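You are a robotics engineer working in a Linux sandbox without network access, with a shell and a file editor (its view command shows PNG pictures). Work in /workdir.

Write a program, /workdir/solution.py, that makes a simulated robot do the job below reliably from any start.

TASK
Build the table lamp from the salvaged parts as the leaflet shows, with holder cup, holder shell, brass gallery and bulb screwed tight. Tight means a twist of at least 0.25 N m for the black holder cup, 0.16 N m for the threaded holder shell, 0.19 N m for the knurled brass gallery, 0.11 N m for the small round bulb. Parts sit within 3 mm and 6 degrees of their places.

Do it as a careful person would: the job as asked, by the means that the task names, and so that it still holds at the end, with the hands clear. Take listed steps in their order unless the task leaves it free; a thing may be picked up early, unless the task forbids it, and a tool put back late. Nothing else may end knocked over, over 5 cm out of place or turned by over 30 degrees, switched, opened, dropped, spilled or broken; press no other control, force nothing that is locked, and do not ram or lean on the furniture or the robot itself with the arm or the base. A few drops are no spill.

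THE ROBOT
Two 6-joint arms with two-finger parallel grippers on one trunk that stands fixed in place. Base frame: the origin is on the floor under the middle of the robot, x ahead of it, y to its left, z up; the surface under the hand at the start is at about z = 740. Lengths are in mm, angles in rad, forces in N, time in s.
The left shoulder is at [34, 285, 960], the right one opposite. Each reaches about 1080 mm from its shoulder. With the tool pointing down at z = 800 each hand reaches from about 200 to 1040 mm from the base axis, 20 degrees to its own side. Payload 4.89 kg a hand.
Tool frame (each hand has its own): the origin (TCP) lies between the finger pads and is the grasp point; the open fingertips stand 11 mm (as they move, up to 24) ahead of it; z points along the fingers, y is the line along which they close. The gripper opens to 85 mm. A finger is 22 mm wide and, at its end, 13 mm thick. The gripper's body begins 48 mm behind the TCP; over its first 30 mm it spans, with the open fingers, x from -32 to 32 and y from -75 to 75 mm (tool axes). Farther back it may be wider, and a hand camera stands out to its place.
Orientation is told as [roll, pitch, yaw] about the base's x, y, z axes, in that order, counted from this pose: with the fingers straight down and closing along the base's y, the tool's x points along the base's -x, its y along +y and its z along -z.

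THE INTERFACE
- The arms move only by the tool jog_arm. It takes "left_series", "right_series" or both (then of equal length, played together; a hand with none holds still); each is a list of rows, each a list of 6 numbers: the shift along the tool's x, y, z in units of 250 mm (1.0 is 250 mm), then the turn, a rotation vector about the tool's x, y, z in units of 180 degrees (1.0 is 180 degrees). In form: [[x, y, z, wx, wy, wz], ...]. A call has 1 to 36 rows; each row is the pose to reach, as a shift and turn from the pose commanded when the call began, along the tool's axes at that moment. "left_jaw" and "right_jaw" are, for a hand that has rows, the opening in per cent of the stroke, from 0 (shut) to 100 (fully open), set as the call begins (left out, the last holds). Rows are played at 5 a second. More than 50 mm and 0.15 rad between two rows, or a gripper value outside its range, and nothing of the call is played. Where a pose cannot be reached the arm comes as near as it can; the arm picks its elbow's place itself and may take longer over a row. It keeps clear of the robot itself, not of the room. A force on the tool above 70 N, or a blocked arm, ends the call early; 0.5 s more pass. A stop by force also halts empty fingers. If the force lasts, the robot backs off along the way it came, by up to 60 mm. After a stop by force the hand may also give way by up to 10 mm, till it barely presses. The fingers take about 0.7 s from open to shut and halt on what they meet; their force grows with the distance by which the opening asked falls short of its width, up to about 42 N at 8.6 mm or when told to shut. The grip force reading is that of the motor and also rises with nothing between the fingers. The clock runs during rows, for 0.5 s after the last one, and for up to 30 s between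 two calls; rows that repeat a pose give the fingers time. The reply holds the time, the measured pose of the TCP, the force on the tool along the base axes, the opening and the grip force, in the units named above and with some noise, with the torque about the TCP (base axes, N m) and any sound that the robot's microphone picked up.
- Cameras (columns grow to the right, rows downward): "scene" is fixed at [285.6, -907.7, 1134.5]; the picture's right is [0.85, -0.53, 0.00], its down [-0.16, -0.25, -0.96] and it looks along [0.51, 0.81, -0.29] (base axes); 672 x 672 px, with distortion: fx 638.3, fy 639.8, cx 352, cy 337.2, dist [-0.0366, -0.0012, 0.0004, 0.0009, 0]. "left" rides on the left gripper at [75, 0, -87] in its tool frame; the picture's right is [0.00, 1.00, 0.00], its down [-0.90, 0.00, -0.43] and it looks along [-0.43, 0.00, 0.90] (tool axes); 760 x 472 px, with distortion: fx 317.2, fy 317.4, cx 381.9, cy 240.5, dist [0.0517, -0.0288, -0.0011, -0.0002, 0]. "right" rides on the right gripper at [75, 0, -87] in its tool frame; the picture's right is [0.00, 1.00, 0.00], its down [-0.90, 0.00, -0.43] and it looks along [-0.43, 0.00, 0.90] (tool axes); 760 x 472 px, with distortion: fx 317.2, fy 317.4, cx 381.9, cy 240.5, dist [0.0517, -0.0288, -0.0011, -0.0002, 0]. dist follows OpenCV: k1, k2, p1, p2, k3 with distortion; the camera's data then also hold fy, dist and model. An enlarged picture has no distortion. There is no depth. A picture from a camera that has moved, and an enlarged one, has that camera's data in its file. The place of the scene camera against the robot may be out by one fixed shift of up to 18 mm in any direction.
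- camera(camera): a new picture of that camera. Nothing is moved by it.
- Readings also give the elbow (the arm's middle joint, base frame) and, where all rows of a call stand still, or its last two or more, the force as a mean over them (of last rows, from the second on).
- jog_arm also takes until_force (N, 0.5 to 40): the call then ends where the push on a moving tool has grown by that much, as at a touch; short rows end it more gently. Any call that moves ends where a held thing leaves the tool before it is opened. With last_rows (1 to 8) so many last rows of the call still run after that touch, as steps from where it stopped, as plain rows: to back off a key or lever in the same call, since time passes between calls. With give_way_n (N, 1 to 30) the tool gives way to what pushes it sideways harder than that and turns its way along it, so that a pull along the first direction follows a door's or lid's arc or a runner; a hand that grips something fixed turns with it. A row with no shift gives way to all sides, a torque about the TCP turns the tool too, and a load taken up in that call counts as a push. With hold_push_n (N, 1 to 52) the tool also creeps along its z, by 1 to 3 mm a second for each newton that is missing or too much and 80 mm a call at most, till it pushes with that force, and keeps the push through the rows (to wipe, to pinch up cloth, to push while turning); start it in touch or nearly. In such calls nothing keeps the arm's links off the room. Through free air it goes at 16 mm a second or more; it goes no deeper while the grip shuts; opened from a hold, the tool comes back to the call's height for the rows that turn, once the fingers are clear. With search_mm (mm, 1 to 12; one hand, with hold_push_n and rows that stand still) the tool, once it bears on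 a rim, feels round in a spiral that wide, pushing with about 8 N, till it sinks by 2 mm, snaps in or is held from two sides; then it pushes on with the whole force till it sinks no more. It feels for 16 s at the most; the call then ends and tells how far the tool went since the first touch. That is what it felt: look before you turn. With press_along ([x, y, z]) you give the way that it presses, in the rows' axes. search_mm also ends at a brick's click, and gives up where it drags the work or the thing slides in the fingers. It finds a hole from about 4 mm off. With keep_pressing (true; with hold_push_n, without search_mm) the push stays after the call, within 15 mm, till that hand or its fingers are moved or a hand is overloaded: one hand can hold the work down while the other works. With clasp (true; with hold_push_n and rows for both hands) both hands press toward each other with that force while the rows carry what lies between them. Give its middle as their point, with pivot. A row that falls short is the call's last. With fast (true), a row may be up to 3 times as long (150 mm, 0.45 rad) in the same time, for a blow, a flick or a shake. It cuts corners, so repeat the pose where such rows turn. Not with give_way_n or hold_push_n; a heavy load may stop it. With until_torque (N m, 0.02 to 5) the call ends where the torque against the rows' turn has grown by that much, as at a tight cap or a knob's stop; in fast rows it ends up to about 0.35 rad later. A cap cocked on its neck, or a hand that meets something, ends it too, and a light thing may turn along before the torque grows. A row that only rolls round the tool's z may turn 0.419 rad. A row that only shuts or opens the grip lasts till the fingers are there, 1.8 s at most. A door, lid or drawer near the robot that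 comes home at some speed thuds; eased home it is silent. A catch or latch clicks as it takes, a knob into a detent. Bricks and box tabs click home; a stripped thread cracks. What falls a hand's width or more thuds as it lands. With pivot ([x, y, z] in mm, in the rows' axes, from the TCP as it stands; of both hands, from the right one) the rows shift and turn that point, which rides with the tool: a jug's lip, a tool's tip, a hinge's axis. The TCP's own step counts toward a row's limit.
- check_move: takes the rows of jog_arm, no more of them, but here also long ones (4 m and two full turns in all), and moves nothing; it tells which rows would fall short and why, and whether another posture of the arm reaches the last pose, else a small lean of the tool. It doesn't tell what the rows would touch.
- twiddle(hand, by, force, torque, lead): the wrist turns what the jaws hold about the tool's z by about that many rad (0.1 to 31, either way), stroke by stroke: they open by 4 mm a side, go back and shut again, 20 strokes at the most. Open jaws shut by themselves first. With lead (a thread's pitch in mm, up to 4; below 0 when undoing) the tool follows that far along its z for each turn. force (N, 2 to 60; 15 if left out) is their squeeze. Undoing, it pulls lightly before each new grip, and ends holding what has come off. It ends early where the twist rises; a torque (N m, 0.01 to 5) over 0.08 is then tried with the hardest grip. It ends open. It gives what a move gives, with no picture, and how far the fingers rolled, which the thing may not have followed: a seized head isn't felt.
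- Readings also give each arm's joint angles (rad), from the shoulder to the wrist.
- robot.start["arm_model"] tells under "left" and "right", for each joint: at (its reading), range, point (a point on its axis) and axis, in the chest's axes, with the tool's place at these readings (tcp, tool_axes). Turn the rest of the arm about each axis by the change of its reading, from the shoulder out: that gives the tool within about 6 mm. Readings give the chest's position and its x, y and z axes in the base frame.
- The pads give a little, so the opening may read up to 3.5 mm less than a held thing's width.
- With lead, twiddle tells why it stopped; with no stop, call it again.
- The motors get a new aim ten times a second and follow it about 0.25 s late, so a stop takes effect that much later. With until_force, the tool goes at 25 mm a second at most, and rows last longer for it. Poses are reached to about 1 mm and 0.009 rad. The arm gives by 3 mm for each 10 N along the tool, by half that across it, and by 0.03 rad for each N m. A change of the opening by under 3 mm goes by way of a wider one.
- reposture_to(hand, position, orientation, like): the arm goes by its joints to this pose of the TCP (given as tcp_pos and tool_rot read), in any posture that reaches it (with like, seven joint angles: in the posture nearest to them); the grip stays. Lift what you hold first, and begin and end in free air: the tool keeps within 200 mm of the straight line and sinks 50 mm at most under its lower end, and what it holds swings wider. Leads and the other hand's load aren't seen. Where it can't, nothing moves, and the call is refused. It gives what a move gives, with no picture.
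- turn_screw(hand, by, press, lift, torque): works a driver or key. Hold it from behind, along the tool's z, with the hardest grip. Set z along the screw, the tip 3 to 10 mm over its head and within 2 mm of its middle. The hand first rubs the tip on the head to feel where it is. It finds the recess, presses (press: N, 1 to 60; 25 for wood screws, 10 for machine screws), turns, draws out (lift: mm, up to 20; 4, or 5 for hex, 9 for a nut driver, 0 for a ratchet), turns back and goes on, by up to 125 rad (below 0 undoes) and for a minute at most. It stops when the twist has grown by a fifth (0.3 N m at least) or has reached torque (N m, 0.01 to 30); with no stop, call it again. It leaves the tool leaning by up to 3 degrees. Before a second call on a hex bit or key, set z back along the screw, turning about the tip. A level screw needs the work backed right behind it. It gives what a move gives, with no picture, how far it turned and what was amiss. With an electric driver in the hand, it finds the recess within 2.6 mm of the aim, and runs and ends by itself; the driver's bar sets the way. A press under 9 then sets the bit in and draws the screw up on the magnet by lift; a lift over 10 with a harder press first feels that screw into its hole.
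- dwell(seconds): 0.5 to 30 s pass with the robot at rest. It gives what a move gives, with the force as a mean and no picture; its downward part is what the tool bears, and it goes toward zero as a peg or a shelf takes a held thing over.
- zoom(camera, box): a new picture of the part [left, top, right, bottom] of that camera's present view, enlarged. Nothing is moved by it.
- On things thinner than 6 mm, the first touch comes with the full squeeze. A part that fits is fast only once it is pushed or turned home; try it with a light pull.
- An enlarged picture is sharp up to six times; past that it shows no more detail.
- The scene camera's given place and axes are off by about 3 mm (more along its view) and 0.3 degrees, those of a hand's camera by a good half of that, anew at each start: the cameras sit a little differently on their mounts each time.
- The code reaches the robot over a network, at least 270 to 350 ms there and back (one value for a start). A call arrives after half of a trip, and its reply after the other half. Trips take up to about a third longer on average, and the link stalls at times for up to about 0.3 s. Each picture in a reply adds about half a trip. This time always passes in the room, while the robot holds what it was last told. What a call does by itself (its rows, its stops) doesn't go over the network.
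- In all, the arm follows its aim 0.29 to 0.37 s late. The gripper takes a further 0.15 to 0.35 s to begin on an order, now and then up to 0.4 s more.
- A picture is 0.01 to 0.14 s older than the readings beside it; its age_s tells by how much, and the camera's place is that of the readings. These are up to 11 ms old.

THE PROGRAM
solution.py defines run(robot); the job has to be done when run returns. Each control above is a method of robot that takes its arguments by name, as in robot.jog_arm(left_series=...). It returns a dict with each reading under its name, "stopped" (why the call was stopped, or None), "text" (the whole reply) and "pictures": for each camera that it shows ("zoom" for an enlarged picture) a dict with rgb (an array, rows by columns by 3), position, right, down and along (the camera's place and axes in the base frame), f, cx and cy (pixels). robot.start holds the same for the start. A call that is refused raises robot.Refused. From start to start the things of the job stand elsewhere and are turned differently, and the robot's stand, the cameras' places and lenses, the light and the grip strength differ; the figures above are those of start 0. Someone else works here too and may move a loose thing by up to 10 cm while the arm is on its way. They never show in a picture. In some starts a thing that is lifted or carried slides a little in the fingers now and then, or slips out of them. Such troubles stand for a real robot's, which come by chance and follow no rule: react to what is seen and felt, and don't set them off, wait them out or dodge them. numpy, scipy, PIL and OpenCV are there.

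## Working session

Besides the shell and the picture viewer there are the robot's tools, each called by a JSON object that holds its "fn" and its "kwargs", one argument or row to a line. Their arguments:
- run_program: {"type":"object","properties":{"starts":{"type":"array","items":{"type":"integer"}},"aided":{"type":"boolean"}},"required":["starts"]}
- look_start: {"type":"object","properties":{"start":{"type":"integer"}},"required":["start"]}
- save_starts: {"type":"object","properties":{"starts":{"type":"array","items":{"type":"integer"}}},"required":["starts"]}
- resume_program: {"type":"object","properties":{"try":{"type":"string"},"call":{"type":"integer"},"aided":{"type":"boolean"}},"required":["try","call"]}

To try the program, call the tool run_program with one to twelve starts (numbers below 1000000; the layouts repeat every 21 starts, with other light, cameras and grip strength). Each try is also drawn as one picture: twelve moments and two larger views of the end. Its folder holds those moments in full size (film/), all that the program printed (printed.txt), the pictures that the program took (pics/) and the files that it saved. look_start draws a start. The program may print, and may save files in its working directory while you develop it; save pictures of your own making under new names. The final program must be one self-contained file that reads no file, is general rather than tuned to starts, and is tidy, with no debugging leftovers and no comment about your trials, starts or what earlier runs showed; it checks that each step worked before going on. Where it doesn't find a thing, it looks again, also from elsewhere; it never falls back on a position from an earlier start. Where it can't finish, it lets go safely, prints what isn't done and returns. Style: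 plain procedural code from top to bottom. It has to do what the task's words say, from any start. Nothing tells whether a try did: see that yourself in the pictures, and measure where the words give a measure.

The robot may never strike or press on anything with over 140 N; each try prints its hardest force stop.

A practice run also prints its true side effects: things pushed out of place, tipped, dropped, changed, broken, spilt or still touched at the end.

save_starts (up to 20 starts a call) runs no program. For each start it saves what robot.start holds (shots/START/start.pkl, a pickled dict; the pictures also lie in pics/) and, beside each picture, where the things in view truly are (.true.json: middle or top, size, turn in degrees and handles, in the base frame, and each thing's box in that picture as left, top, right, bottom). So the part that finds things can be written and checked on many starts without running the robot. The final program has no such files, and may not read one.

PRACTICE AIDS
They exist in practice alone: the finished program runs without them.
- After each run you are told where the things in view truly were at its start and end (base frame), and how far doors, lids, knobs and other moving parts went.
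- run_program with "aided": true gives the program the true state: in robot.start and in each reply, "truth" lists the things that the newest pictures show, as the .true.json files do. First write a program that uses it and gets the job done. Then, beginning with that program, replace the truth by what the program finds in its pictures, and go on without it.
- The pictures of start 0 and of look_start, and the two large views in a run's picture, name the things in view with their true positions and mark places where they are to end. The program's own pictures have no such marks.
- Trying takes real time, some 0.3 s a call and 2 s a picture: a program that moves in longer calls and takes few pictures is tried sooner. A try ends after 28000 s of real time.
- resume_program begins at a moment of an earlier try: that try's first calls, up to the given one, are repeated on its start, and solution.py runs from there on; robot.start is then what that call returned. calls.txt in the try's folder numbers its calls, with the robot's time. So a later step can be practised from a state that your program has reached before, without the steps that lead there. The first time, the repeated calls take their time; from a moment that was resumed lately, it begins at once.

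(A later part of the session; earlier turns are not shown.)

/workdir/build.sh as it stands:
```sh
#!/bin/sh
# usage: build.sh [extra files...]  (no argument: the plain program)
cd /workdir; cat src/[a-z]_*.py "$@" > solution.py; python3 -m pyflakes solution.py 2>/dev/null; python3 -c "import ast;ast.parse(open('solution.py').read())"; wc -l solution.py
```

```bash
cd /workdir && cp -r src src_v8 && ./build.sh && cp solution.py solution_v8.py.bak && sed -n 1,520p solution.py
```

```text
1320 solution.py
"""Builds the table lamp: finds the parts with the hand cameras, threads them on in the leaflet's
order, screws cup, shell, gallery and bulb tight and sets the shade on top.

Lengths are in mm. A pose is [x, y, z, azimuth, tilt], the angles in degrees; with a tilt the
fingers lean toward the camera's side, so that the camera is on top.
"""
import cv2
import numpy as np
from scipy import ndimage
from scipy.spatial.distance import cdist
from scipy.spatial.transform import Rotation

TABLE = 740.0
UP = np.array([0.0, 0.0, 1.0])
HANDS = {"left": 1, "right": -1}


def arc(radius, height, half_width, half_height, first, last):
    angles = np.radians(np.linspace(first, last, 13))
    return list(zip(radius + half_width * np.cos(angles), height + half_height * np.sin(angles)))


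# The parts in the leaflet's order. All are round; outline lists (radius, height) from the bottom up.
# width: what the jaws read on it. tips: how far over its bottom the fingertips end, upright and tilted.
# tilts: the hand's tilts that clear the rod. entry, rest, seat: heights over the table at which its
# bottom meets the lamp, may be let go and is home. turns: the length of its thread.
# mark: colour, radius and height of a ring that tells its top from its bottom. lying: its lean on its side.
# torque: the twist that makes it tight and the one to aim for, in N m.
PARTS = {
    "base": dict(colour="dark", outline=[(63.3, 0), (65, 4), (65, 8), (55, 13), (40, 17), (20, 21), (5, 22)],
                 width=9.6, tips=(112, 108), tilts=(0, 35, 50), seat=0),
    "foot cup": dict(colour="brass", outline=[(26.5, 0), (26.8, 1), (26.8, 9), (22, 10), (15, 11.5), (6.5, 12)],
                     width=52.8, tips=(1.5, 1.5), tilts=(50, 55), entry=152, seat=22),
    "barrel": dict(colour="oak", outline=[(14.5, 0), (17.3, 4), (19, 10), (19.3, 15.4), (17.6, 20), (14.7, 24)],
                   width=38.5, tips=(3, 3), tilts=(40, 50), entry=152, seat=34),
    "reel": dict(colour="brown", outline=[(22.5, 0), (24.6, 2), (25.3, 5), (25.1, 23.3), (25, 26), (22.5, 28)],
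                 width=51.5, tips=(3, 3), tilts=(40, 50), entry=152, seat=58),
    "disc": dict(colour="white", outline=[(18, 0), (19.9, 1.5), (20, 12), (18, 14)],
                 width=39.3, tips=(2, 2), tilts=(0, 35, 50), entry=152, seat=86),
    "ball": dict(colour="green", outline=arc(5.6, 14.4, 13.6, 13.1, -85, 85),
                 width=38.1, tips=(3, 3), tilts=(0, 35, 50), entry=152, seat=100),
    "sleeve": dict(colour="brass", outline=[(10, 0), (11, 1), (11, 13), (10, 14)],
                   width=22.0, tips=(2, 2), tilts=(0, 35, 50), entry=152, seat=128),
    "holder cup": dict(colour="dark", outline=[(11, 0), (17.9, 6.8), (20.4, 20.8), (17.2, 29)],
                       width=40.2, tips=(6, 5), tilts=(0, 35, 50), entry=152, rest=146, seat=142,
                       turns=4.0, torque=(0.25, 0.35)),
    "insert": dict(colour="porcelain", outline=[(14, 0), (15, 1), (15, 25), (14, 26)],
                   width=30.1, tips=(14, 14), tilts=(0, 35, 50), entry=171, rest=157, seat=152,
                   mark=("brass", 9.5, 26)),
    "shell": dict(colour="dark", outline=[(20.2, 0), (22, 10), (22.9, 13.5), (20.6, 36), (19.2, 38.6)],
                  width=40.9, tips=(16, 15), tilts=(0, 35, 50), entry=178, rest=169, seat=164,
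                  turns=3.0, torque=(0.16, 0.24), mark=("dark", 22, 13)),
    "gallery": dict(colour="brass", outline=[(28.3, 0), (28.9, 9), (25, 16.6)],
                    width=57.4, tips=(2, 1.5), tilts=(0, 35, 50), entry=202, rest=185, seat=179,
                    turns=2.5, torque=(0.19, 0.27)),
    "bulb": dict(colour="white", outline=arc(0, 49.9, 22.4, 22.6, -50, 85),
                 width=44.4, tips=(31, 31), tilts=(0, 35, 50), entry=202, rest=189, seat=181,
                 turns=2.0, torque=(0.11, 0.17), mark=("white", 8, 15), lying=79),
    "shade": dict(colour="cream", outline=[(28.8, 0), (29, 79.5)],
                  width=57.8, tips=(50, 48), tilts=(0, 35, 50), entry=253, seat=189),
}
SAME_BOTH_WAYS = ("barrel", "reel", "disc", "ball", "sleeve", "shade")
ROD_TOP = 152
CONTRAST = np.array([[1, 1, 1], [6, -6, 0], [0, 6, -6]], np.float32).T
MOUNT_SPREAD = np.array([2, 2, 2, .004, .004, .004])


def radius(name):
    return max(r for r, _ in PARTS[name]["outline"])


def height(name):
    return max(z for _, z in PARTS[name]["outline"])


def full_height(name):
    """The height with the base's rod counted in."""
    return ROD_TOP if name == "base" else height(name)


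def extent(name):
    """The radius of a ball that holds the part, however it lies."""
    return np.hypot(radius(name), height(name) / 2)


# What the program knows as it goes along.
robot = None
reading = {}       # the newest readings
mount_error = {hand: np.zeros(6) for hand in HANDS}   # each hand camera's shift and turn on its mount
table_tint = {}    # the table's colour in each hand camera
spots = {}         # the bottom's middle of the base and of each part that is still loose
doubtful = set()   # the loose parts that have moved, and so may have fallen over
ruled_out = {name: [] for name in PARTS}   # spots where a closer look didn't show the part
built = []         # the parts that are on the lamp
turned = {}        # how many turns each threaded part has made
clutter = []       # other things on the table, as posts
load = {}          # what is being carried: hand, name, tilt and its bottom's offset in the tool frame


# ---------------------------------------------------------------- pictures

def fingertip(gap):
    """How far the fingertips stand ahead of the TCP at this opening."""
    return 11 + 0.94 * (np.sqrt(57.2 ** 2 - (gap / 2 - 4.9) ** 2) - 43.1)


def camera_of(view, error=None):
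    """Place and axes of a view's camera, corrected for how it sits on its mount."""
    error = mount_error[view["hand"]] if error is None else error
    axes = Rotation.from_rotvec(error[3:]).as_matrix() @ view["axes"]
    return view["place"] + error[:3] @ view["axes"], axes


def project(view, points, error=None):
    """Pixels of points in the base frame; those far outside the lens's field get -1000."""
    place, axes = camera_of(view, error)
    x, y, depth = np.moveaxis((points - place) @ axes.T, -1, 0)
    x, y = x / np.maximum(depth, 1), y / np.maximum(depth, 1)
    k1, k2, p1, p2, k3 = view["dist"]
    r2 = np.minimum(x * x + y * y, 3.0)
    gain = 1 + k1 * r2 + k2 * r2 ** 2 + k3 * r2 ** 3
    bent = np.stack([x * gain + 2 * p1 * x * y + p2 * (r2 + 2 * x * x),
                     y * gain + p1 * (r2 + 2 * y * y) + 2 * p2 * x * y], -1)
    return np.where((r2 < 3.0)[..., None], bent * view["f"] + view["centre"], -1000.0)


def sample(image, pixels):
    pixels = np.asarray(pixels, np.float32)
    return cv2.remap(image, pixels[..., 0], pixels[..., 1], cv2.INTER_LINEAR, borderValue=0)


def colours(view, pixels):
    return sample(view["rgb"], pixels).astype(np.float32) / 64


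def tints(view, pixels):
    """Brightness, red over green and green over blue, all as logarithms."""
    return np.log(colours(view, pixels) + 8) @ np.array([[1 / 3, 1, 0], [1 / 3, -1, 1], [1 / 3, 0, -1]], np.float32)


def in_sight(view, pixels):
    return sample(view["open"], pixels) == 255


def unblocked_pixels(view, tcp, axes, gap):
    """255 where the picture shows the room, 0 where it shows the hand's own gripper."""
    mask = np.full(view["rgb"].shape[:2], 255, np.uint8)
    tip = fingertip(gap)
    boxes = [((-60, 19), (-45, 45), (-80, -52))]
    for side in (-1, 1):
        boxes.append(((-12, 11), side * (gap / 2 + np.array([-0.7, 12])), (tip - 40, tip - 1)))
        boxes.append(((-16, 14), side * (gap / 2 + np.array([-2, 24])), (tip - 62, tip - 38)))
        boxes.append(((-18, 20), side * np.array([gap / 4 + 6, gap / 4 + 52]), (-62, tip - 53)))
    place, camera_axes = camera_of(view)
    for box in boxes:
        corners = (tcp + np.array(np.meshgrid(*box)).reshape(3, -1).T @ axes.T - place) @ camera_axes.T
        pixels = corners[:, :2] / np.maximum(corners[:, 2:], 4) * view["f"] + view["centre"]
        cv2.fillConvexPoly(mask, cv2.convexHull(pixels.astype(np.int32)), 0)
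    return mask


def make_view(hand, picture, tcp, axes, gap):
    """A picture, slightly smoothed, with its camera."""
    rgb = cv2.GaussianBlur(picture["rgb"].astype(np.uint16) * 64, (0, 0), 0.6)
    view = dict(hand=hand, rgb=rgb, place=np.array(picture["position"], float),
                axes=np.array([picture["right"], picture["down"], picture["along"]], float),
                f=np.array([picture["f"], picture.get("fy", picture["f"])]),
                centre=np.array([picture["cx"], picture["cy"]]) - 0.5, dist=picture.get("dist", np.zeros(5)))
    view["open"] = unblocked_pixels(view, tcp, axes, gap)
    return view


def ramp(value, low, high):
    return np.clip((value - low) / (high - low), 0, 1)


def likeness(colour, view, pixels):
    """How much these pixels look like a colour, from 0 to 1, judged against the table's tint."""
    light, red, yellow = np.moveaxis(tints(view, pixels) - table_tint[view["hand"]], -1, 0)
    if colour == "brass":
        return ramp(yellow, .10, .26) * ramp(red - .45 * yellow, .07, .02)
    if colour == "oak":
        return ramp(red, .05, .17) * ramp(yellow, .03, .10) * ramp(red - .45 * yellow, 0, .03)
    if colour == "brown":
        return ramp(red, .02, .12) * ramp(yellow - .5 * red, .03, -.03) * ramp(light, -.1, -.3)
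    if colour == "green":
        return ramp(red, -.06, -.2)
    if colour in ("white", "porcelain"):
        white = ramp(yellow + .1 * light, -.025, -.065) * ramp(light, -.4, -.2) * ramp(red, -.16, -.11)
        contacts = ramp(yellow + .3 * light, .05, .1) * ramp(yellow, .4, .3) * ramp(red - .45 * yellow, .05, .02)
        return white if colour == "white" else np.maximum(white, 0.6 * contacts)
    if colour == "dark":
        grey = ramp(light, -.25, -.6) * ramp(yellow, -.03, -.08)
        return np.maximum(grey, ramp(light, -.15, -1.2)) * ramp(abs(red + .06), .18, .12)
    if colour == "cream":
        return ramp(yellow, .02, .055) * ramp(yellow, .22, .16) * ramp(abs(red), .06, .04) * ramp(light, -.3, -.2)
    return ramp(abs(yellow), .06, .04) * ramp(abs(red), .045, .03) * ramp(abs(light + .1), .55, .45)


# ---------------------------------------------------------------- fitting outlines to pictures

ROUND = np.radians(np.arange(0, 360, 5))
NORMALS = np.stack([np.cos(ROUND), np.sin(ROUND)], 1)
SURFACES = {name: np.array([(r * c, r * s, z) for r, z in part["outline"] for c, s in NORMALS])
            for name, part in PARTS.items()}


def placed(points, spot):
    """A part's points in the base frame. A spot is its bottom's middle; a rotation vector (degrees) may follow."""
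    return spot[:3] + (Rotation.from_rotvec(spot[3:], degrees=True).apply(points) if len(spot) > 3 else points)


def edges(name, view, spot, reach):
    """Looks for the part's edge within reach (mm) of where its outline would be with its bottom at spot.

    For each direction in the picture it gives the outermost point of the part, the edge's pixel,
    whether that place can be seen, and how far the edge is to be trusted.
    """
    points = SURFACES[name]
    pixels = project(view, placed(points, spot))
    outer = (pixels @ NORMALS.T).argmax(0)
    place, axes = camera_of(view)
    pixel_size = max((placed(points.mean(0), spot) - place) @ axes[2], 1) / view["f"][0]
    step = max(0.1, pixel_size / 4)
    span, count = int(max(2.0, 2.5 * pixel_size) / step), int(reach / step) + 1
    offsets = np.arange(-count - span, count + span + 1) * step / pixel_size
    lines = pixels[outer, None] + NORMALS[:, None] * offsets[:, None]
    sums = ndimage.convolve1d(np.cumsum(likeness(PARTS[name]["colour"], view, lines), 1), [.5, .5, 0], 1)
    fall = (2 * sums[:, span:-span] - sums[:, :-2 * span] - sums[:, 2 * span:]) / span
    change = ndimage.gaussian_filter1d(colours(view, lines) @ CONTRAST, 2.0, 1, order=1)
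    clear = ndimage.minimum_filter1d(in_sight(view, lines), span + 1, 1)[:, span:-span]
    best = (ramp(fall, 0, 0.7) ** 2 * clear * np.linalg.norm(change, axis=2)[:, span:-span]).argmax(1)
    seen = clear[:, count] & (pixels.min() > -999)
    return dict(points=points[outer], pixels=pixels[outer] + NORMALS * offsets[best + span, None], size=pixel_size,
                seen=seen, trust=seen * ramp((fall * clear)[np.arange(len(best)), best], 0.1, 0.3))


def misfit(view, spot, edge, error=None):
    """Distances (mm) from the outline at spot to the edge that was found."""
    return ((project(view, placed(edge["points"], spot), error) - edge["pixels"]) * NORMALS).sum(1) * edge["size"]


def solve_robustly(off, slope, trust, reach, stiffness, stretch):
    """The change of the unknowns that best cancels off, outliers aside, against springs on each unknown."""
    change = np.zeros(slope.shape[1])
    for scale in np.geomspace(reach, reach / 4, 6):
        weighted = slope.T * trust / (1 + ((off + slope @ change) / scale) ** 2)
        change = -np.linalg.solve(weighted @ slope + np.diag(stiffness), weighted @ off + stiffness * stretch)
    return change


def fit_outline(name, views, guess, reach=8.0, springs=(0.05, 0.05, 1e6)):
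    """Moves the part from guess, against a spring on each of its values, till its outline lies on its edges.

    Gives its spot and the share of the outline that fits.
    """
    spot = np.array(guess, float)
    for reach in np.geomspace(reach, 2.0, 4):
        found = [(view, edges(name, view, spot, reach)) for view in views]
        off, *moved = [np.concatenate([misfit(view, spot + way, edge) for view, edge in found])
                       for way in (0, *np.eye(len(spot)))]
        slope, trust = (moved - off).T, np.concatenate([edge["trust"] for _, edge in found])
        change = solve_robustly(off, slope, trust, reach, np.array(springs), spot - guess)
        spot += change
    seen = sum(edge["seen"].sum() for _, edge in found)
    return spot, (trust / (1 + ((off + slope @ change) / 1.2) ** 4)).sum() / max(seen, 40)


def axis_of(spot):
    return placed(UP, spot) - spot[:3]


def under_middle(name, spot):
    """The point of the table under the part's middle."""
    return np.r_[placed(UP * height(name) / 2, spot)[:2], TABLE]


def marked(name, view, spot):
    """How well the view shows the part's mark, if it has one."""
    if "mark" not in PARTS[name]:
        return 0.0
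    colour, size, level = PARTS[name]["mark"]
    pixels = project(view, placed(np.c_[size * NORMALS, np.full(len(NORMALS), level)], spot))[None]
    return (likeness(colour, view, pixels) * in_sight(view, pixels)).mean()


def filled(name, view, spot):
    """How much more the view has the part's colour inside its outline than around it."""
    pixels = project(view, placed(SURFACES[name], spot))
    middle = pixels.mean(0)
    rim = NORMALS / (NORMALS @ NORMALS.T / ((pixels - middle) @ NORMALS.T + 0.1).max(0)).max(1, keepdims=True)
    rings = middle + np.multiply.outer([0.6, 0.87, 1.13, 1.4], rim)
    like = likeness(PARTS[name]["colour"], view, rings) * in_sight(view, rings)
    return like[:2].mean() - like[2:].mean()


def solid(name):
    """The part's surface and the middle of its bottom, which the bulb's outline leaves out."""
    return np.vstack([np.zeros(3), SURFACES[name]])


def fit_posture(name, views, near):
    """Fits the part upright, upside down and lying every way round. Gives the best spot and how well it fits."""
    lying = PARTS[name]["lying"] * NORMALS if "lying" in PARTS[name] else 90 * NORMALS[::3]
    fits = []
    for rank, turn in enumerate([(0, 0), (180, 0), *lying]):
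        guess = np.r_[0, 0, 0, turn, 0]
        guess[:3] = np.r_[near[:2] - under_middle(name, guess)[:2], TABLE - placed(solid(name), guess)[:, 2].min()]
        stiffness = 1e3 if rank < 2 or "lying" in PARTS[name] else 0.05
        spot, share = fit_outline(name, views, guess, 10, (0.05, 0.05, 0.5) + (stiffness,) * 3)
        mark, fill = np.mean([(marked(name, view, spot), filled(name, view, spot)) for view in views], 0)
        afloat = min(0.1 * abs(placed(solid(name), spot)[:, 2].min() - TABLE), 0.3)
        if name not in SAME_BOTH_WAYS or axis_of(spot)[2] > -0.5:
            fits.append((share + fill + mark - afloat + 0.05 * (rank == 0), spot, (share + fill) / 2))
    return max(fits, key=lambda fit: fit[0])[1:]


def calibrate_cameras(views, found):
    """Finds how each hand's camera sits on its mount, so that all views agree on where things stand."""
    for reach in (9.0, 6.0, 3.0, 2.0, 2.0):
        offs, slopes, trusts = [], [], []
        for view in views:
            error, first = mount_error[view["hand"]], 6 * list(HANDS).index(view["hand"])
            for k, (name, spot) in enumerate(found.items()):
                edge = edges(name, view, spot, reach)
                if edge["trust"].sum() < 25:
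                    continue
                off = misfit(view, spot, edge)
                slope = np.zeros((len(off), 12 + 2 * len(found)))
                for axis, way in enumerate(np.diag(MOUNT_SPREAD)):
                    slope[:, first + axis] = misfit(view, spot, edge, error + way) - off
                for axis, way in enumerate(np.eye(3)[:2]):
                    slope[:, 12 + 2 * k + axis] = misfit(view, spot + way, edge) - off
                offs.append(off)
                slopes.append(slope)
                trusts.append(edge["trust"])
        if not offs:
            return
        stretch = np.concatenate([mount_error[hand] / MOUNT_SPREAD for hand in HANDS] + [np.zeros(2 * len(found))])
        stiffness = np.r_[np.full(12, 1.0), np.full(2 * len(found), 0.05)]
        change = solve_robustly(np.hstack(offs), np.vstack(slopes), np.hstack(trusts), reach, stiffness, stretch)
        for hand, part in zip(HANDS, change[:12].reshape(2, 6)):
            mount_error[hand] = mount_error[hand] + part * MOUNT_SPREAD
        for name, shift in zip(found, change[12:].reshape(-1, 2)):
            found[name] = found[name] + np.r_[shift, 0]


# ---------------------------------------------------------------- finding things on the table

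CELL = 4.0
GRID = np.stack(np.meshgrid(np.arange(400, 1300, CELL), np.arange(-760, 680, CELL), indexing="ij"), -1)
table_room = np.zeros(GRID.shape[:2])   # each cell's distance from the table's edge and the clutter


def seen_from_above(colour, views, level):
    """Likeness to a colour of each grid cell at this height, per view; nan where a view doesn't show it."""
    points = np.dstack([GRID, np.full(GRID.shape[:2], TABLE + level)])
    layers = []
    for view in views:
        pixels = project(view, points)
        steep = np.linalg.norm(GRID - view["place"][:2], axis=2) < 1.35 * (view["place"][2] - TABLE)
        layers.append(np.where(steep & in_sight(view, pixels), likeness(colour, view, pixels), np.nan))
    return np.array(layers, np.float32)


def table_top(views):
    """The grid cells that are seen to be bare table, and all cells of the table top that are in view."""
    layers = seen_from_above("table", views, 0)
    bare = ndimage.binary_opening(np.nan_to_num(layers).max(0) > 0.6, iterations=2)
    labels, _ = ndimage.label(bare)
    cells = np.argwhere(bare & (labels == np.bincount(labels[bare], minlength=1).argmax()))
    top = np.zeros(bare.shape, np.uint8)
    if len(cells):
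        cv2.fillConvexPoly(top, cv2.convexHull(cells[:, ::-1].astype(np.int32)), 1)
    return bare, (top > 0) & np.isfinite(layers).any(0)


def ring_mean(image, inner, outer):
    """For each grid cell, the image's mean over a ring (mm) around it."""
    steps = np.arange(-np.ceil(outer / CELL), np.ceil(outer / CELL) + 1) * CELL
    distance = np.hypot(*np.meshgrid(steps, steps))
    kernel = ((distance >= inner) & (distance <= outer)).astype(np.float32)
    return cv2.filter2D(image.astype(np.float32), -1, kernel / kernel.sum())


def footprint(name):
    """The radius that the part takes up on the table, allowing for one that may have fallen over."""
    return extent(name) if name in doubtful else radius(name)


def candidates(name, views, bare, top):
    """Places where the part may be, as (score, name, spot)."""
    part, size, room, fallen = PARTS[name], radius(name), footprint(name), name in doubtful
    upright = max(z for r, z in part["outline"] if r > size - 0.6), 0.6 * size, size - 1, size + 4
    lying = size, 0, (size + room) / 2, room + 2
    blob = np.zeros(bare.shape)
    for level, inner, outer, beyond in [upright] + [lying] * fallen:
        layers = seen_from_above(part["colour"], views, level)
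        mean = np.nansum(layers, 0) / np.maximum(np.isfinite(layers).sum(0), 1)
        blob = np.maximum(blob, ring_mean(mean, inner, outer) - ring_mean(mean, beyond, beyond + 8))
    around = ring_mean(bare, room + 12, room + 35) / np.maximum(ring_mean(top, room + 12, room + 35), 0.3)
    alone = ramp(around + 0.25 * fallen, 0.45, 0.75) * ndimage.binary_erosion(top, iterations=3)
    alone *= ramp(abs(GRID[..., 1]), 720, 570) * ramp(GRID[..., 0], 1250, 1150)
    blob *= alone
    peaks = np.argwhere((blob == ndimage.maximum_filter(blob, 9)) & (blob > 0.1))
    found = []
    for cell in sorted(map(tuple, peaks), key=lambda cell: -blob[cell])[:10]:
        showing = [view for view, layer in zip(views, layers) if np.isfinite(layer[cell])]
        if showing:
            spot, share = fit_outline(name, showing, np.r_[GRID[cell], TABLE])
            if fallen and share < 0.7:
                showing.sort(key=lambda view: np.linalg.norm(view["place"][:2] - GRID[cell]))
                spot, share = fit_posture(name, showing[:3], GRID[cell])
                spot, share = under_middle(name, spot), 0.9 * share
            witnesses = min(len(showing) + 1.5, len(views) + 1.5, 4) / min(len(views) + 1.5, 4)
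            misses = sum(np.linalg.norm(spot - other) < 15 for other in ruled_out[name])
            found.append((share * min(1.0, 0.6 + blob[cell]) * alone[cell] * witnesses * 0.7 ** misses, name, spot))
    return found


def find_parts(names, views, taken=(), least=0.3):
    """Spots of those of the named parts that the views show, away from the spots that are taken."""
    table, found = table_top(views), {}
    guesses = [guess for name in names for guess in candidates(name, views, *table)]
    for score, name, spot in sorted(guesses, key=lambda guess: -guess[0]):
        free = all(np.linalg.norm(spot[:2] - other[:2]) > 30 for other in [*taken, *found.values()])
        if name not in found and free and score > least:
            found[name] = spot
    return found


# ---------------------------------------------------------------- reach and clearance

SHOULDER_Z, UPPER_ARM, FOREARM, ARM_OFFSET, WRIST_LINK, HAND_LENGTH = 960, 425, 392, 134, 100, 242
ROLL_LIMIT = 168
CAMERA = np.array([75.0, 0.0, -87.0])
CAMERA_AXES = np.array([[0, 1, 0], [-0.903, 0, -0.43], [-0.43, 0, 0.903]])


def tool_axes(pose):
    """The tool's axes as columns, for one pose or many."""
    turn, tilt = np.radians(pose[..., 3]), np.radians(pose[..., 4])
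    side = np.stack([-np.sin(turn), np.cos(turn), 0 * turn], -1)
    ahead = np.stack([-np.cos(turn) * np.sin(tilt), -np.sin(turn) * np.sin(tilt), -np.cos(tilt)], -1)
    return np.stack([np.cross(side, ahead), side, ahead], -1)


def shoulder(hand):
    return np.array([60.0, 420.0 * HANDS[hand], SHOULDER_Z])


def arm_at(hand, poses):
    """For each pose: the reach to spare, the last joint's roll, and points along wrist and forearm."""
    axes = tool_axes(poses)
    wrist = poses[..., :3] - HAND_LENGTH * axes[..., 2]
    out = wrist - shoulder(hand)
    heading = np.arctan2(out[..., 1], out[..., 0]) + HANDS[hand] * np.arcsin(
        ARM_OFFSET / np.maximum(np.hypot(out[..., 0], out[..., 1]), ARM_OFFSET))
    across = np.stack([-np.sin(heading), np.cos(heading), 0 * heading], -1)
    link = np.cross(axes[..., 2], across)
    link /= np.linalg.norm(link, axis=-1, keepdims=True)
    knuckle = wrist - WRIST_LINK * link
    joint = knuckle + HANDS[hand] * ARM_OFFSET * across
    span = np.linalg.norm(joint - shoulder(hand), axis=-1, keepdims=True)
    along = (joint - shoulder(hand)) / span
    bend = np.arccos(np.clip((span ** 2 + FOREARM ** 2 - UPPER_ARM ** 2) / (2 * span * FOREARM), -1, 1))
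    to_elbow = np.sin(bend) * np.cross(along, across) - np.cos(bend) * along
    roll = np.degrees(np.arctan2(-(axes[..., 1] * link).sum(-1), -(axes[..., 0] * link).sum(-1)))
    points = [knuckle + 50 * link, knuckle - 15 * link]
    points += [knuckle + (joint - knuckle) * way for way in (0.3, 0.6, 0.9, 1.1)]
    points += [joint + way * to_elbow for way in (70, 140, 210)]
    return np.minimum(UPPER_ARM + FOREARM - span[..., 0], span[..., 0] - 230), roll, np.stack(points, -2)


def hand_balls(gap):
    """Balls [x, y, z, radius] in the tool frame that make up fingers, gripper and camera."""
    tip = fingertip(gap)
    balls = [(0, 0, -84, 36), (0, 0, -125, 45), (0, 0, -170, 42), (0, 0, -215, 44), (0, 0, -255, 46),
             (84, 0, -106, 22), (55, 0, -122, 14), (-48, 0, -125, 22)]
    for side in (-1, 1):
        balls += [(x, side * (gap / 2 + 6.5), tip - back, 6.5) for x in (-5, 5) for back in (6.5, 18, 30)]
        balls += [(0, side * (gap / 2 + 14), tip - 46, 14), (0, side * (gap / 4 + 37), -62, 18)]
    return np.array(balls)


def clearance(hand, poses, gap, posts, carried=np.zeros((0, 3))):
    """The least distance from hand, arm and carried points (tool frame) to the posts, for each pose.

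    Posts are upright cylinders [x, y, radius, top]. The table counts for all but fingers and load.
    It is -100 where a pose is out of reach or too near the other arm.
    """
    balls = np.vstack([hand_balls(gap), np.c_[carried, np.full(len(carried), 3)]])
    spare, roll, arm = arm_at(hand, poses)
    centres = np.concatenate([poses[:, None, :3] + balls[:, :3] @ tool_axes(poses).transpose(0, 2, 1), arm], 1)
    sizes = np.r_[balls[:, 3], np.full(arm.shape[1], 56)]
    beside = cdist(centres[..., :2].reshape(-1, 2), posts[:, :2]).reshape(*centres.shape[:2], -1) - posts[:, 2]
    distance = np.hypot(np.maximum(beside, 0), np.maximum(centres[..., 2:] - posts[:, 3], 0)).min(2, initial=200)
    distance = np.minimum(distance, np.where(sizes > 10, centres[..., 2] - TABLE, 200))
    allowed = (spare > 6) & (abs(roll) < ROLL_LIMIT) & (HANDS[hand] * centres[..., 1].T > -370).all(0)
    return np.where(allowed, (distance - sizes).min(1), -100)


# ---------------------------------------------------------------- planning

TURNS = np.arange(-180, 180, 10)
NOWHERE = np.array([0, 5000, TABLE])


def unwound(hand, poses):
    """The same poses, their azimuths counted the way the last joint has to get there."""
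    out = poses[..., :2] - shoulder(hand)[:2]
    near = np.degrees(np.arctan2(out[..., 1], out[..., 0])) + arm_at(hand, poses)[1]
    poses = np.array(poses, float)
    poses[..., 3] = near + (poses[..., 3] - near + 180) % 360 - 180
    return poses


def shifted(pose, by):
    pose = np.array(pose, float)
    pose[..., :3] += by
```

```bash
cd /workdir && sed -n 520,900p solution.py
```

```text
    pose[..., :3] += by
    return pose


def grip_offset(name, tilt):
    """Where the part's bottom is in the tool frame when it is held as planned."""
    part = PARTS[name]
    corner = np.array([-11.0 if tilt else 0.0, 0.0, fingertip(part["width"])])
    return corner - part["tips"][bool(tilt)] * UP @ tool_axes(np.array([0, 0, 0, 0, tilt]))


def holding_pose(offset, bottom, turn, tilt):
    """The pose, or one for each turn, that puts the point at offset in the tool frame on bottom."""
    pose = np.stack(np.broadcast_arrays(0.0, 0.0, 0.0, turn, tilt), -1)
    return shifted(pose, bottom - tool_axes(pose) @ offset)


def backward(pose):
    """The level direction from the fingers to the wrist; none for an upright hand."""
    turn = np.radians(pose[..., 3])
    return np.stack([np.cos(turn), np.sin(turn), 0 * turn], -1) * (pose[..., 4:] > 10)


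def opening(name):
    return min(PARTS[name]["width"] + 18, 85)


def hover_height(name):
    """How far over its grip the hand looks at a part."""
    return max(100, full_height(name) + 35) - PARTS[name]["tips"][0]


def stacked():
    """The parts that are on the lamp, or may be because it isn't known where else they are."""
    return [name for name in list(PARTS)[1:] if name not in spots and name != load.get("name")]


def top_on_lamp(name):
    return PARTS[name]["seat"] + height(name) + 8


def lamp_top():
    return max([ROD_TOP] + [top_on_lamp(name) for name in stacked()])


def posts(without=()):
    """All that stands on the table as upright cylinders [x, y, radius, top]."""
    found = [(*spot[:2], footprint(name), TABLE + (2 * extent(name) if name in doubtful else height(name)))
             for name, spot in spots.items() if name not in without]
    if "base" in spots and "base" not in without:
        found.append((*spots["base"][:2], 5, TABLE + ROD_TOP))
        found += [(*spots["base"][:2], radius(name), TABLE + top_on_lamp(name)) for name in stacked()]
    return np.array(found + clutter).reshape(-1, 4)


def best_turn(hand, stations, gap, obstacles, cost=None):
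    """Of poses for each turn at several stations: the roomiest turn's score and its pose at the first."""
    near = obstacles[np.linalg.norm(obstacles[:, :2] - stations[0][0, :2], axis=1) < 520]
    room = np.min([clearance(hand, poses, gap, near) for poses in stations], 0)
    spare = np.min([arm_at(hand, poses)[0] for poses in stations], 0)
    poses = unwound(hand, stations[0])
    cost = 0.02 * abs(poses[:, 3] - pose_of(hand)[3]) if cost is None else cost
    score = np.where(room > 3, np.minimum(room, 25) + 0.4 * np.minimum(spare, 30) - cost, -np.inf)
    return score.max(), poses[score.argmax()]


def plan_pick(hand, name, spot, tilt, offset=None):
    """Score and pose for gripping or setting down the thing at a spot on the table."""
    grip = holding_pose(grip_offset(name, tilt) if offset is None else offset, spot, TURNS, tilt)
    stations = [shifted(grip, UP * hover_height(name) * share) for share in (0, 0.3, 0.6, 1)]
    return best_turn(hand, stations, opening(name), posts(without=[name]))


def plan_righting(name, spot, lean):
    """Score, hand and grip pose for a fallen part: across its axis, leaning toward its top as far as there is room."""
    axis, part = axis_of(spot), PARTS[name]
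    waist = spot[:3] + axis * (part["tips"][1] + 12)
    turns = np.arange(-180, 180, 5)
    askew = abs(turns) * np.sin(np.radians(lean))
    turns, askew = turns[askew < 16] + np.degrees(np.arctan2(-axis[1], -axis[0])), askew[askew < 16]
    plans = []
    for tilt in range(-45, 51, 5):
        lowest = waist[2] - 6 * np.cos(np.radians(tilt)) - 11 * np.sin(np.radians(abs(tilt)))
        grip = holding_pose(UP * (fingertip(part["width"]) - 6), waist + UP * max(TABLE + 2 - lowest, 0), turns, tilt)
        for hand in HANDS:
            stations = [shifted(grip, UP * rise) for rise in (0, 30, 70)]
            score, pose = best_turn(hand, stations, opening(name), posts(without=[name]), 1.5 * askew)
            plans.append((score - abs(tilt + lean - 55), hand, pose))
    return max(plans, key=lambda plan: plan[0])


def plan_place(hand, name, lamp, tilt):
    """Score and final pose for setting the part on a lamp standing there."""
    part = PARTS[name]
    home = holding_pose(grip_offset(name, tilt), lamp + UP * part["seat"], TURNS, tilt)
    over = shifted(home, UP * (part["entry"] - part["seat"] + 20))
    stations = [home, shifted(home, 45 * backward(home)), (home + over) / 2, over, shifted(over, 110 * backward(over))]
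    return best_turn(hand, stations, opening(name), posts(without=[name, "base"]))


def plan_screwing(name, lamp):
    """The margin (mm) and the hand that best reaches the part on the lamp, upright and all the way round."""
    grip = holding_pose(grip_offset(name, 0), lamp + UP * PARTS[name]["rest"], TURNS, 0)
    over = shifted(grip, UP * (height(name) - PARTS[name]["tips"][0] + 12))
    margins = []
    for hand in HANDS:
        room = np.sort(clearance(hand, grip, opening(name), posts(without=[name, "base"])))[3]
        margins.append((min(room, arm_at(hand, over)[0].min() - 6), hand))
    return max(margins)


def lamp_in_reach(margin):
    """Tells whether all threaded parts can be turned where the lamp stands."""
    return all(plan_screwing(name, spots["base"])[0] > margin for name in PARTS if "turns" in PARTS[name])


def plan_transfer(name, lamp):
    """The score, hand and grip pose with which the part is best taken to a lamp standing there."""
    plans = []
    for hand in HANDS:
        for rank, tilt in enumerate(PARTS[name]["tilts"]):
            pick, grip = plan_pick(hand, name, spots[name], tilt)
            if pick > -np.inf:
                plans.append((min(pick, plan_place(hand, name, lamp, tilt)[0]) - 6 * rank, hand, grip))
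    return max(plans, key=lambda plan: plan[0], default=(-np.inf, None, None))


def prospect(name):
    """The score for taking the part to the lamp in its turn, when the parts before it are on."""
    known = dict(spots)
    for other in list(PARTS)[1:list(PARTS).index(name)]:
        spots.pop(other, None)
    score = plan_transfer(name, spots["base"])[0]
    spots.update(known)
    return score


def free_spots(name, near, wish=20):
    """Spots on the table with room for the thing: first those that are near and have the margin wished for."""
    places, room = GRID[::5, ::5].reshape(-1, 2), table_room[::5, ::5].ravel() + 10
    for other, spot in spots.items():
        if other != name:
            room = np.minimum(room, np.linalg.norm(places - spot[:2], axis=1) - footprint(other))
    margin = room - footprint(name)
    cost = np.linalg.norm(places - near[:2], axis=1) + 4 * np.maximum(wish - margin, 0)
    return [np.r_[places[k], TABLE] for k in np.argsort(cost) if margin[k] > 20]


def supposing(changes, test):
    """What test() gives if things stood at other spots."""
    known = dict(spots)
    spots.update(changes)
    answer = test()
    spots.update(known)
    return answer


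def plan_shift(name, suits):
    """Hand, grip pose and the nearest new spot for a part such that suits() holds; None if there is none."""
    picks = [(*plan_pick(hand, name, spots[name], tilt), hand) for hand in HANDS for tilt in (0, 35, 50)]
    picks = sorted((pick for pick in picks if pick[0] > -np.inf), key=lambda pick: 0.2 * pick[1][4] - pick[0])
    for spot in free_spots(name, spots[name])[:400 if picks else 0]:
        if supposing({name: spot}, suits):
            for _, grip, hand in picks:
                if plan_pick(hand, name, spot, grip[4])[0] > 12:
                    return hand, grip, spot
    return None


def in_the_way(goal):
    """What the base comes too near when it slides straight to goal: loose parts by name, all else as "other"."""
    line = np.linspace(spots["base"], goal, 12)
    rooms = {name: np.linalg.norm(line - spots[name], axis=1) - footprint(name) for name in spots if name != "base"}
    rooms["other"] = ndimage.map_coordinates(table_room, ((line[:, :2] - GRID[0, 0]) / CELL).T, order=1) + 10
    return [name for name, room in rooms.items() if room.min() < min(room[0] - 1, radius("base") + 15)]


def plan_slide(suits):
    """Hand, grip pose and goal for sliding the lamp so that suits() holds; None if there is none.

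    The goal is near and has few loose parts in the way.
    """
    start = spots["base"]
    goals = [np.r_[place, TABLE] for place in GRID[::4, ::4].reshape(-1, 2)]
    ways = [(goal, in_the_way(goal)) for goal in goals if 10 < np.linalg.norm(goal - start) < 220]
    for goal, things in sorted(ways, key=lambda way: np.linalg.norm(way[0] - start) + 120 * len(way[1])):
        if "other" in things or not supposing({**dict.fromkeys(things, NOWHERE), "base": goal}, suits):
            continue
        for tilt in PARTS["base"]["tilts"]:
            grip = holding_pose(grip_offset("base", tilt), start, TURNS, tilt)
            stations = [shifted(grip, (goal - start) * share + UP * rise)
                        for share in (0, 0.5, 1) for rise in (0, hover_height("base"))]
            plans = [(*best_turn(hand, stations, opening("base"), posts(without=["base", *things])), hand)
                     for hand in HANDS]
            score, pose, hand = max(plans, key=lambda plan: plan[0])
            if score > 12:
                return hand, pose, goal
    return None


# ---------------------------------------------------------------- moving

def note(reply):
    """Keeps a reply's readings and tells whether the call was stopped early."""
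    reading.update((key, value) for key, value in reply.items() if key != "pictures")
    return bool(reply["stopped"])


def tool_of(hand):
    """The measured TCP and tool axes."""
    axes = Rotation.from_euler("xyz", reading[hand + "_tool_rot"]).as_matrix() * [-1, 1, -1]
    return np.array(reading[hand + "_tcp_pos"], float), axes


def pose_of(hand):
    tcp, axes = tool_of(hand)
    angles = np.degrees([np.arctan2(-axes[0, 1], axes[1, 1]), np.arctan2(axes[2, 0], -axes[2, 2])])
    return unwound(hand, np.r_[tcp, angles])


def gap_of(hand):
    return reading[hand + "_finger_gap"]


def doubt(name):
    """Notes that a part may have fallen over. The base is too low and heavy for that."""
    if name != "base":
        doubtful.add(name)


def jog(hand, rows, jaws=None, **options):
    """Plays rows on one hand, with the jaws set to that many mm. Tells whether it was stopped early."""
    if jaws is not None:
        options[hand + "_jaw"] = float(np.clip(jaws / 0.85, 0, 100))
    stopped = note(robot.jog_arm(**{hand + "_series": np.asarray(rows, float).tolist()}, **options))
    if load.get("hand") == hand and gap_of(hand) < 0.75 * PARTS[load["name"]]["width"]:
        name = load["name"]
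        load.clear()
        doubt(name)
        raise RuntimeError("the %s slipped out of the fingers" % name)
    return stopped


def set_jaws(hand, gap):
    jog(hand, np.zeros((1, 6)), jaws=gap)


def steps_through(poses, step=40):
    """Poses along straight lines through the given ones, each within one row of the one before."""
    path = []
    for start, end in zip(poses, poses[1:]):
        count = int(np.ceil(max(np.linalg.norm((end - start)[:3]) / step, np.linalg.norm((end - start)[3:]) / 7, 1)))
        path += [start + (end - start) * k / count for k in range(1, count + 1)]


def go(hand, *poses, step=40, jaws=None, **options):
    """Moves straight through the poses. Tells whether something stopped it."""
    path = steps_through([pose_of(hand), *poses], step)
    for first in range(0, len(path), 20):
        tcp, axes = tool_of(hand)
        part = np.vstack([steps_through([pose_of(hand), path[first]], 1.1 * step), path[first + 1:first + 20]])
        turns = Rotation.from_matrix(axes.T @ tool_axes(part)).as_rotvec()
        stopped = jog(hand, np.c_[(part[:, :3] - tcp) @ axes / 250, turns / np.pi], jaws=jaws, **options)
        if stopped or np.linalg.norm(tool_of(hand)[0] - part[-1, :3]) > 20:
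            return True
    return False


def settle(hand, pose, within=0.5):
    """Goes to a pose nearby and corrects till the readings agree with it."""
    for _ in range(5):
        off = pose_of(hand) - pose
        if np.linalg.norm(off[:2]) < within and abs(off[2]) < 1.5 * within and abs(off[3:]).max() < 0.5:
            return
        go(hand, pose)


def raised(hand, pose, level):
    """The pose at this level or higher, drawn toward the shoulder as far as the reach demands."""
    pose = shifted(pose, UP * max(level - pose[2], 0))
    inward = (shoulder(hand) - pose[:3]) * [1, 1, 0]
    for _ in range(30):
        if arm_at(hand, pose)[0] < 20:
            pose = shifted(pose, 10 * inward / np.linalg.norm(inward))
    return unwound(hand, pose)


def routes(hand, start, goal, levels):
    """Ways up, across and down at each level: straight, and by a place near the robot where it can turn."""
    for level in levels:
        up, down = raised(hand, start, level), raised(hand, goal, level)
        hub = np.r_[720, (up[1] + down[1]) / 2 * 0.6 + 120 * HANDS[hand], max(up[2], down[2])]
        yield [up, down, goal]
        for tilt in (goal[4], 0):
            yield [up, np.r_[hub, (up[3] + down[3]) / 2, tilt], down, goal]
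            yield [up, *(unwound(hand, np.r_[hub, np.clip(end[3], -130, 130), tilt]) for end in (up, down)), down, goal]


def load_points():
    """The carried thing's surface in the tool frame."""
    return load["offset"] + solid(load["name"]) @ tool_axes(np.array([0, 0, 0, 0, load["tilt"]]))


def travel(hand, goal, jaws=85, low=False):
    """Moves up, over everything and gently down to the goal, with the other arm out of the way."""
    other = next(name for name in HANDS if name != hand)
    if np.linalg.norm(pose_of(other)[:3] - parking(other)[:3]) > 30 and np.any(goal != parking(hand)):
        travel(other, parking(other))
    start, goal, carried = pose_of(hand), unwound(hand, goal), np.zeros((0, 3))
    levels = TABLE + np.r_[[35, 75, 125] * low, lamp_top() + np.array([60, 25, 110])]
    if load.get("hand") == hand:
        carried, jaws = load_points()[::5], None
        levels = levels + np.linalg.norm(carried, axis=1).max() - 25
    gap, obstacles = max(gap_of(hand), jaws or 0), posts()
    enough = min(15, clearance(hand, np.array([start, goal]), gap, obstacles, carried).min() - 3)
    most_room, best = -np.inf, None
    for route in routes(hand, start, goal, levels):
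        room = clearance(hand, steps_through([start, *route], 20), gap, obstacles, carried).min()
        if room > most_room:
            most_room, best = room, route
        if room >= max(enough, 0):
            break
    if most_room < min(enough, 0) or arm_at(hand, goal)[0] < 0:
        raise RuntimeError("there is no clear way for the %s arm" % hand)
    if go(hand, *best[:-1], jaws=jaws) or go(hand, goal, until_force=8):
        raise RuntimeError("the %s arm was stopped on its way: %s" % (hand, reading["stopped"]))


def parking(hand):
    return np.array([480, 480 * HANDS[hand], 1100, 0, 0], float)


def look(hand, point=None, half_width=None):
    """A new view from the hand's camera: all of it, or enlarged to half_width (mm) around a point."""
    tcp, axes = tool_of(hand)
    if point is None:
        picture = robot.camera(camera=hand)["pictures"][hand]
    else:
        lens = robot.start["pictures"][hand]
        size = np.array(lens["rgb"].shape[1::-1])
        x, y, depth = CAMERA_AXES @ ((point - tcp) @ axes - CAMERA)
        half = np.clip(lens["f"] * half_width / depth / size[1], 0.09, 0.5) * size
        middle = np.clip(lens["f"] * np.array([x, y]) / depth + [lens["cx"], lens["cy"]], half, size - half)
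        box = np.r_[middle - half, middle + half].astype(int).tolist()
        picture = robot.zoom(camera=hand, box=box)["pictures"]["zoom"]
    return make_view(hand, picture, tcp, axes, gap_of(hand))


# ---------------------------------------------------------------- keeping track of things

SURVEY = np.array([(780, 240, 1080, -130, 30), (820, 380, 1080, -70, 10), (740, 320, 1080, 0, 10),
                   (800, 120, 1080, 130, 30), (760, 400, 1080, 130, 20)], float)


def learn_table_tint(views):
    """Takes the table's colour in each hand camera, against which all colours are judged."""
    points = np.mgrid[720:950:10, -450:450:10, TABLE:TABLE + 1].T[0]
    for hand in HANDS:
        seen = [tints(view, project(view, points))[in_sight(view, project(view, points))]
                for view in views if view["hand"] == hand]
        table_tint[hand] = np.median(np.concatenate(seen), 0)


def map_clutter(views):
    """Turns all on the table that is neither bare table nor a part into posts."""
    bare, top = table_top(views)
    top = ndimage.binary_erosion(top, iterations=4)
    other = top & ~bare
    for name, spot in spots.items():
        other &= np.linalg.norm(GRID - spot[:2], axis=2) > radius(name) + 10
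    other = ndimage.binary_opening(other, iterations=2)
    depth = np.cumsum(other, 0) - np.maximum.accumulate(np.cumsum(other, 0) * ~other, 0)
    heights = np.minimum(10 + 2 * CELL * ndimage.maximum_filter(depth, (5, 31)), 280)
    labels, count = ndimage.label(other)
    small = np.bincount(labels.ravel())[labels] * CELL ** 2 < 80 ** 2
    heights = np.where(small, 35, heights)
    clutter[:] = [(*GRID[i, j], 10, TABLE + heights[i, j]) for i, j in np.argwhere(other) if i % 4 == 0 and j % 4 == 0]
    table_room[:] = ndimage.distance_transform_edt(top & ~other) * CELL
```

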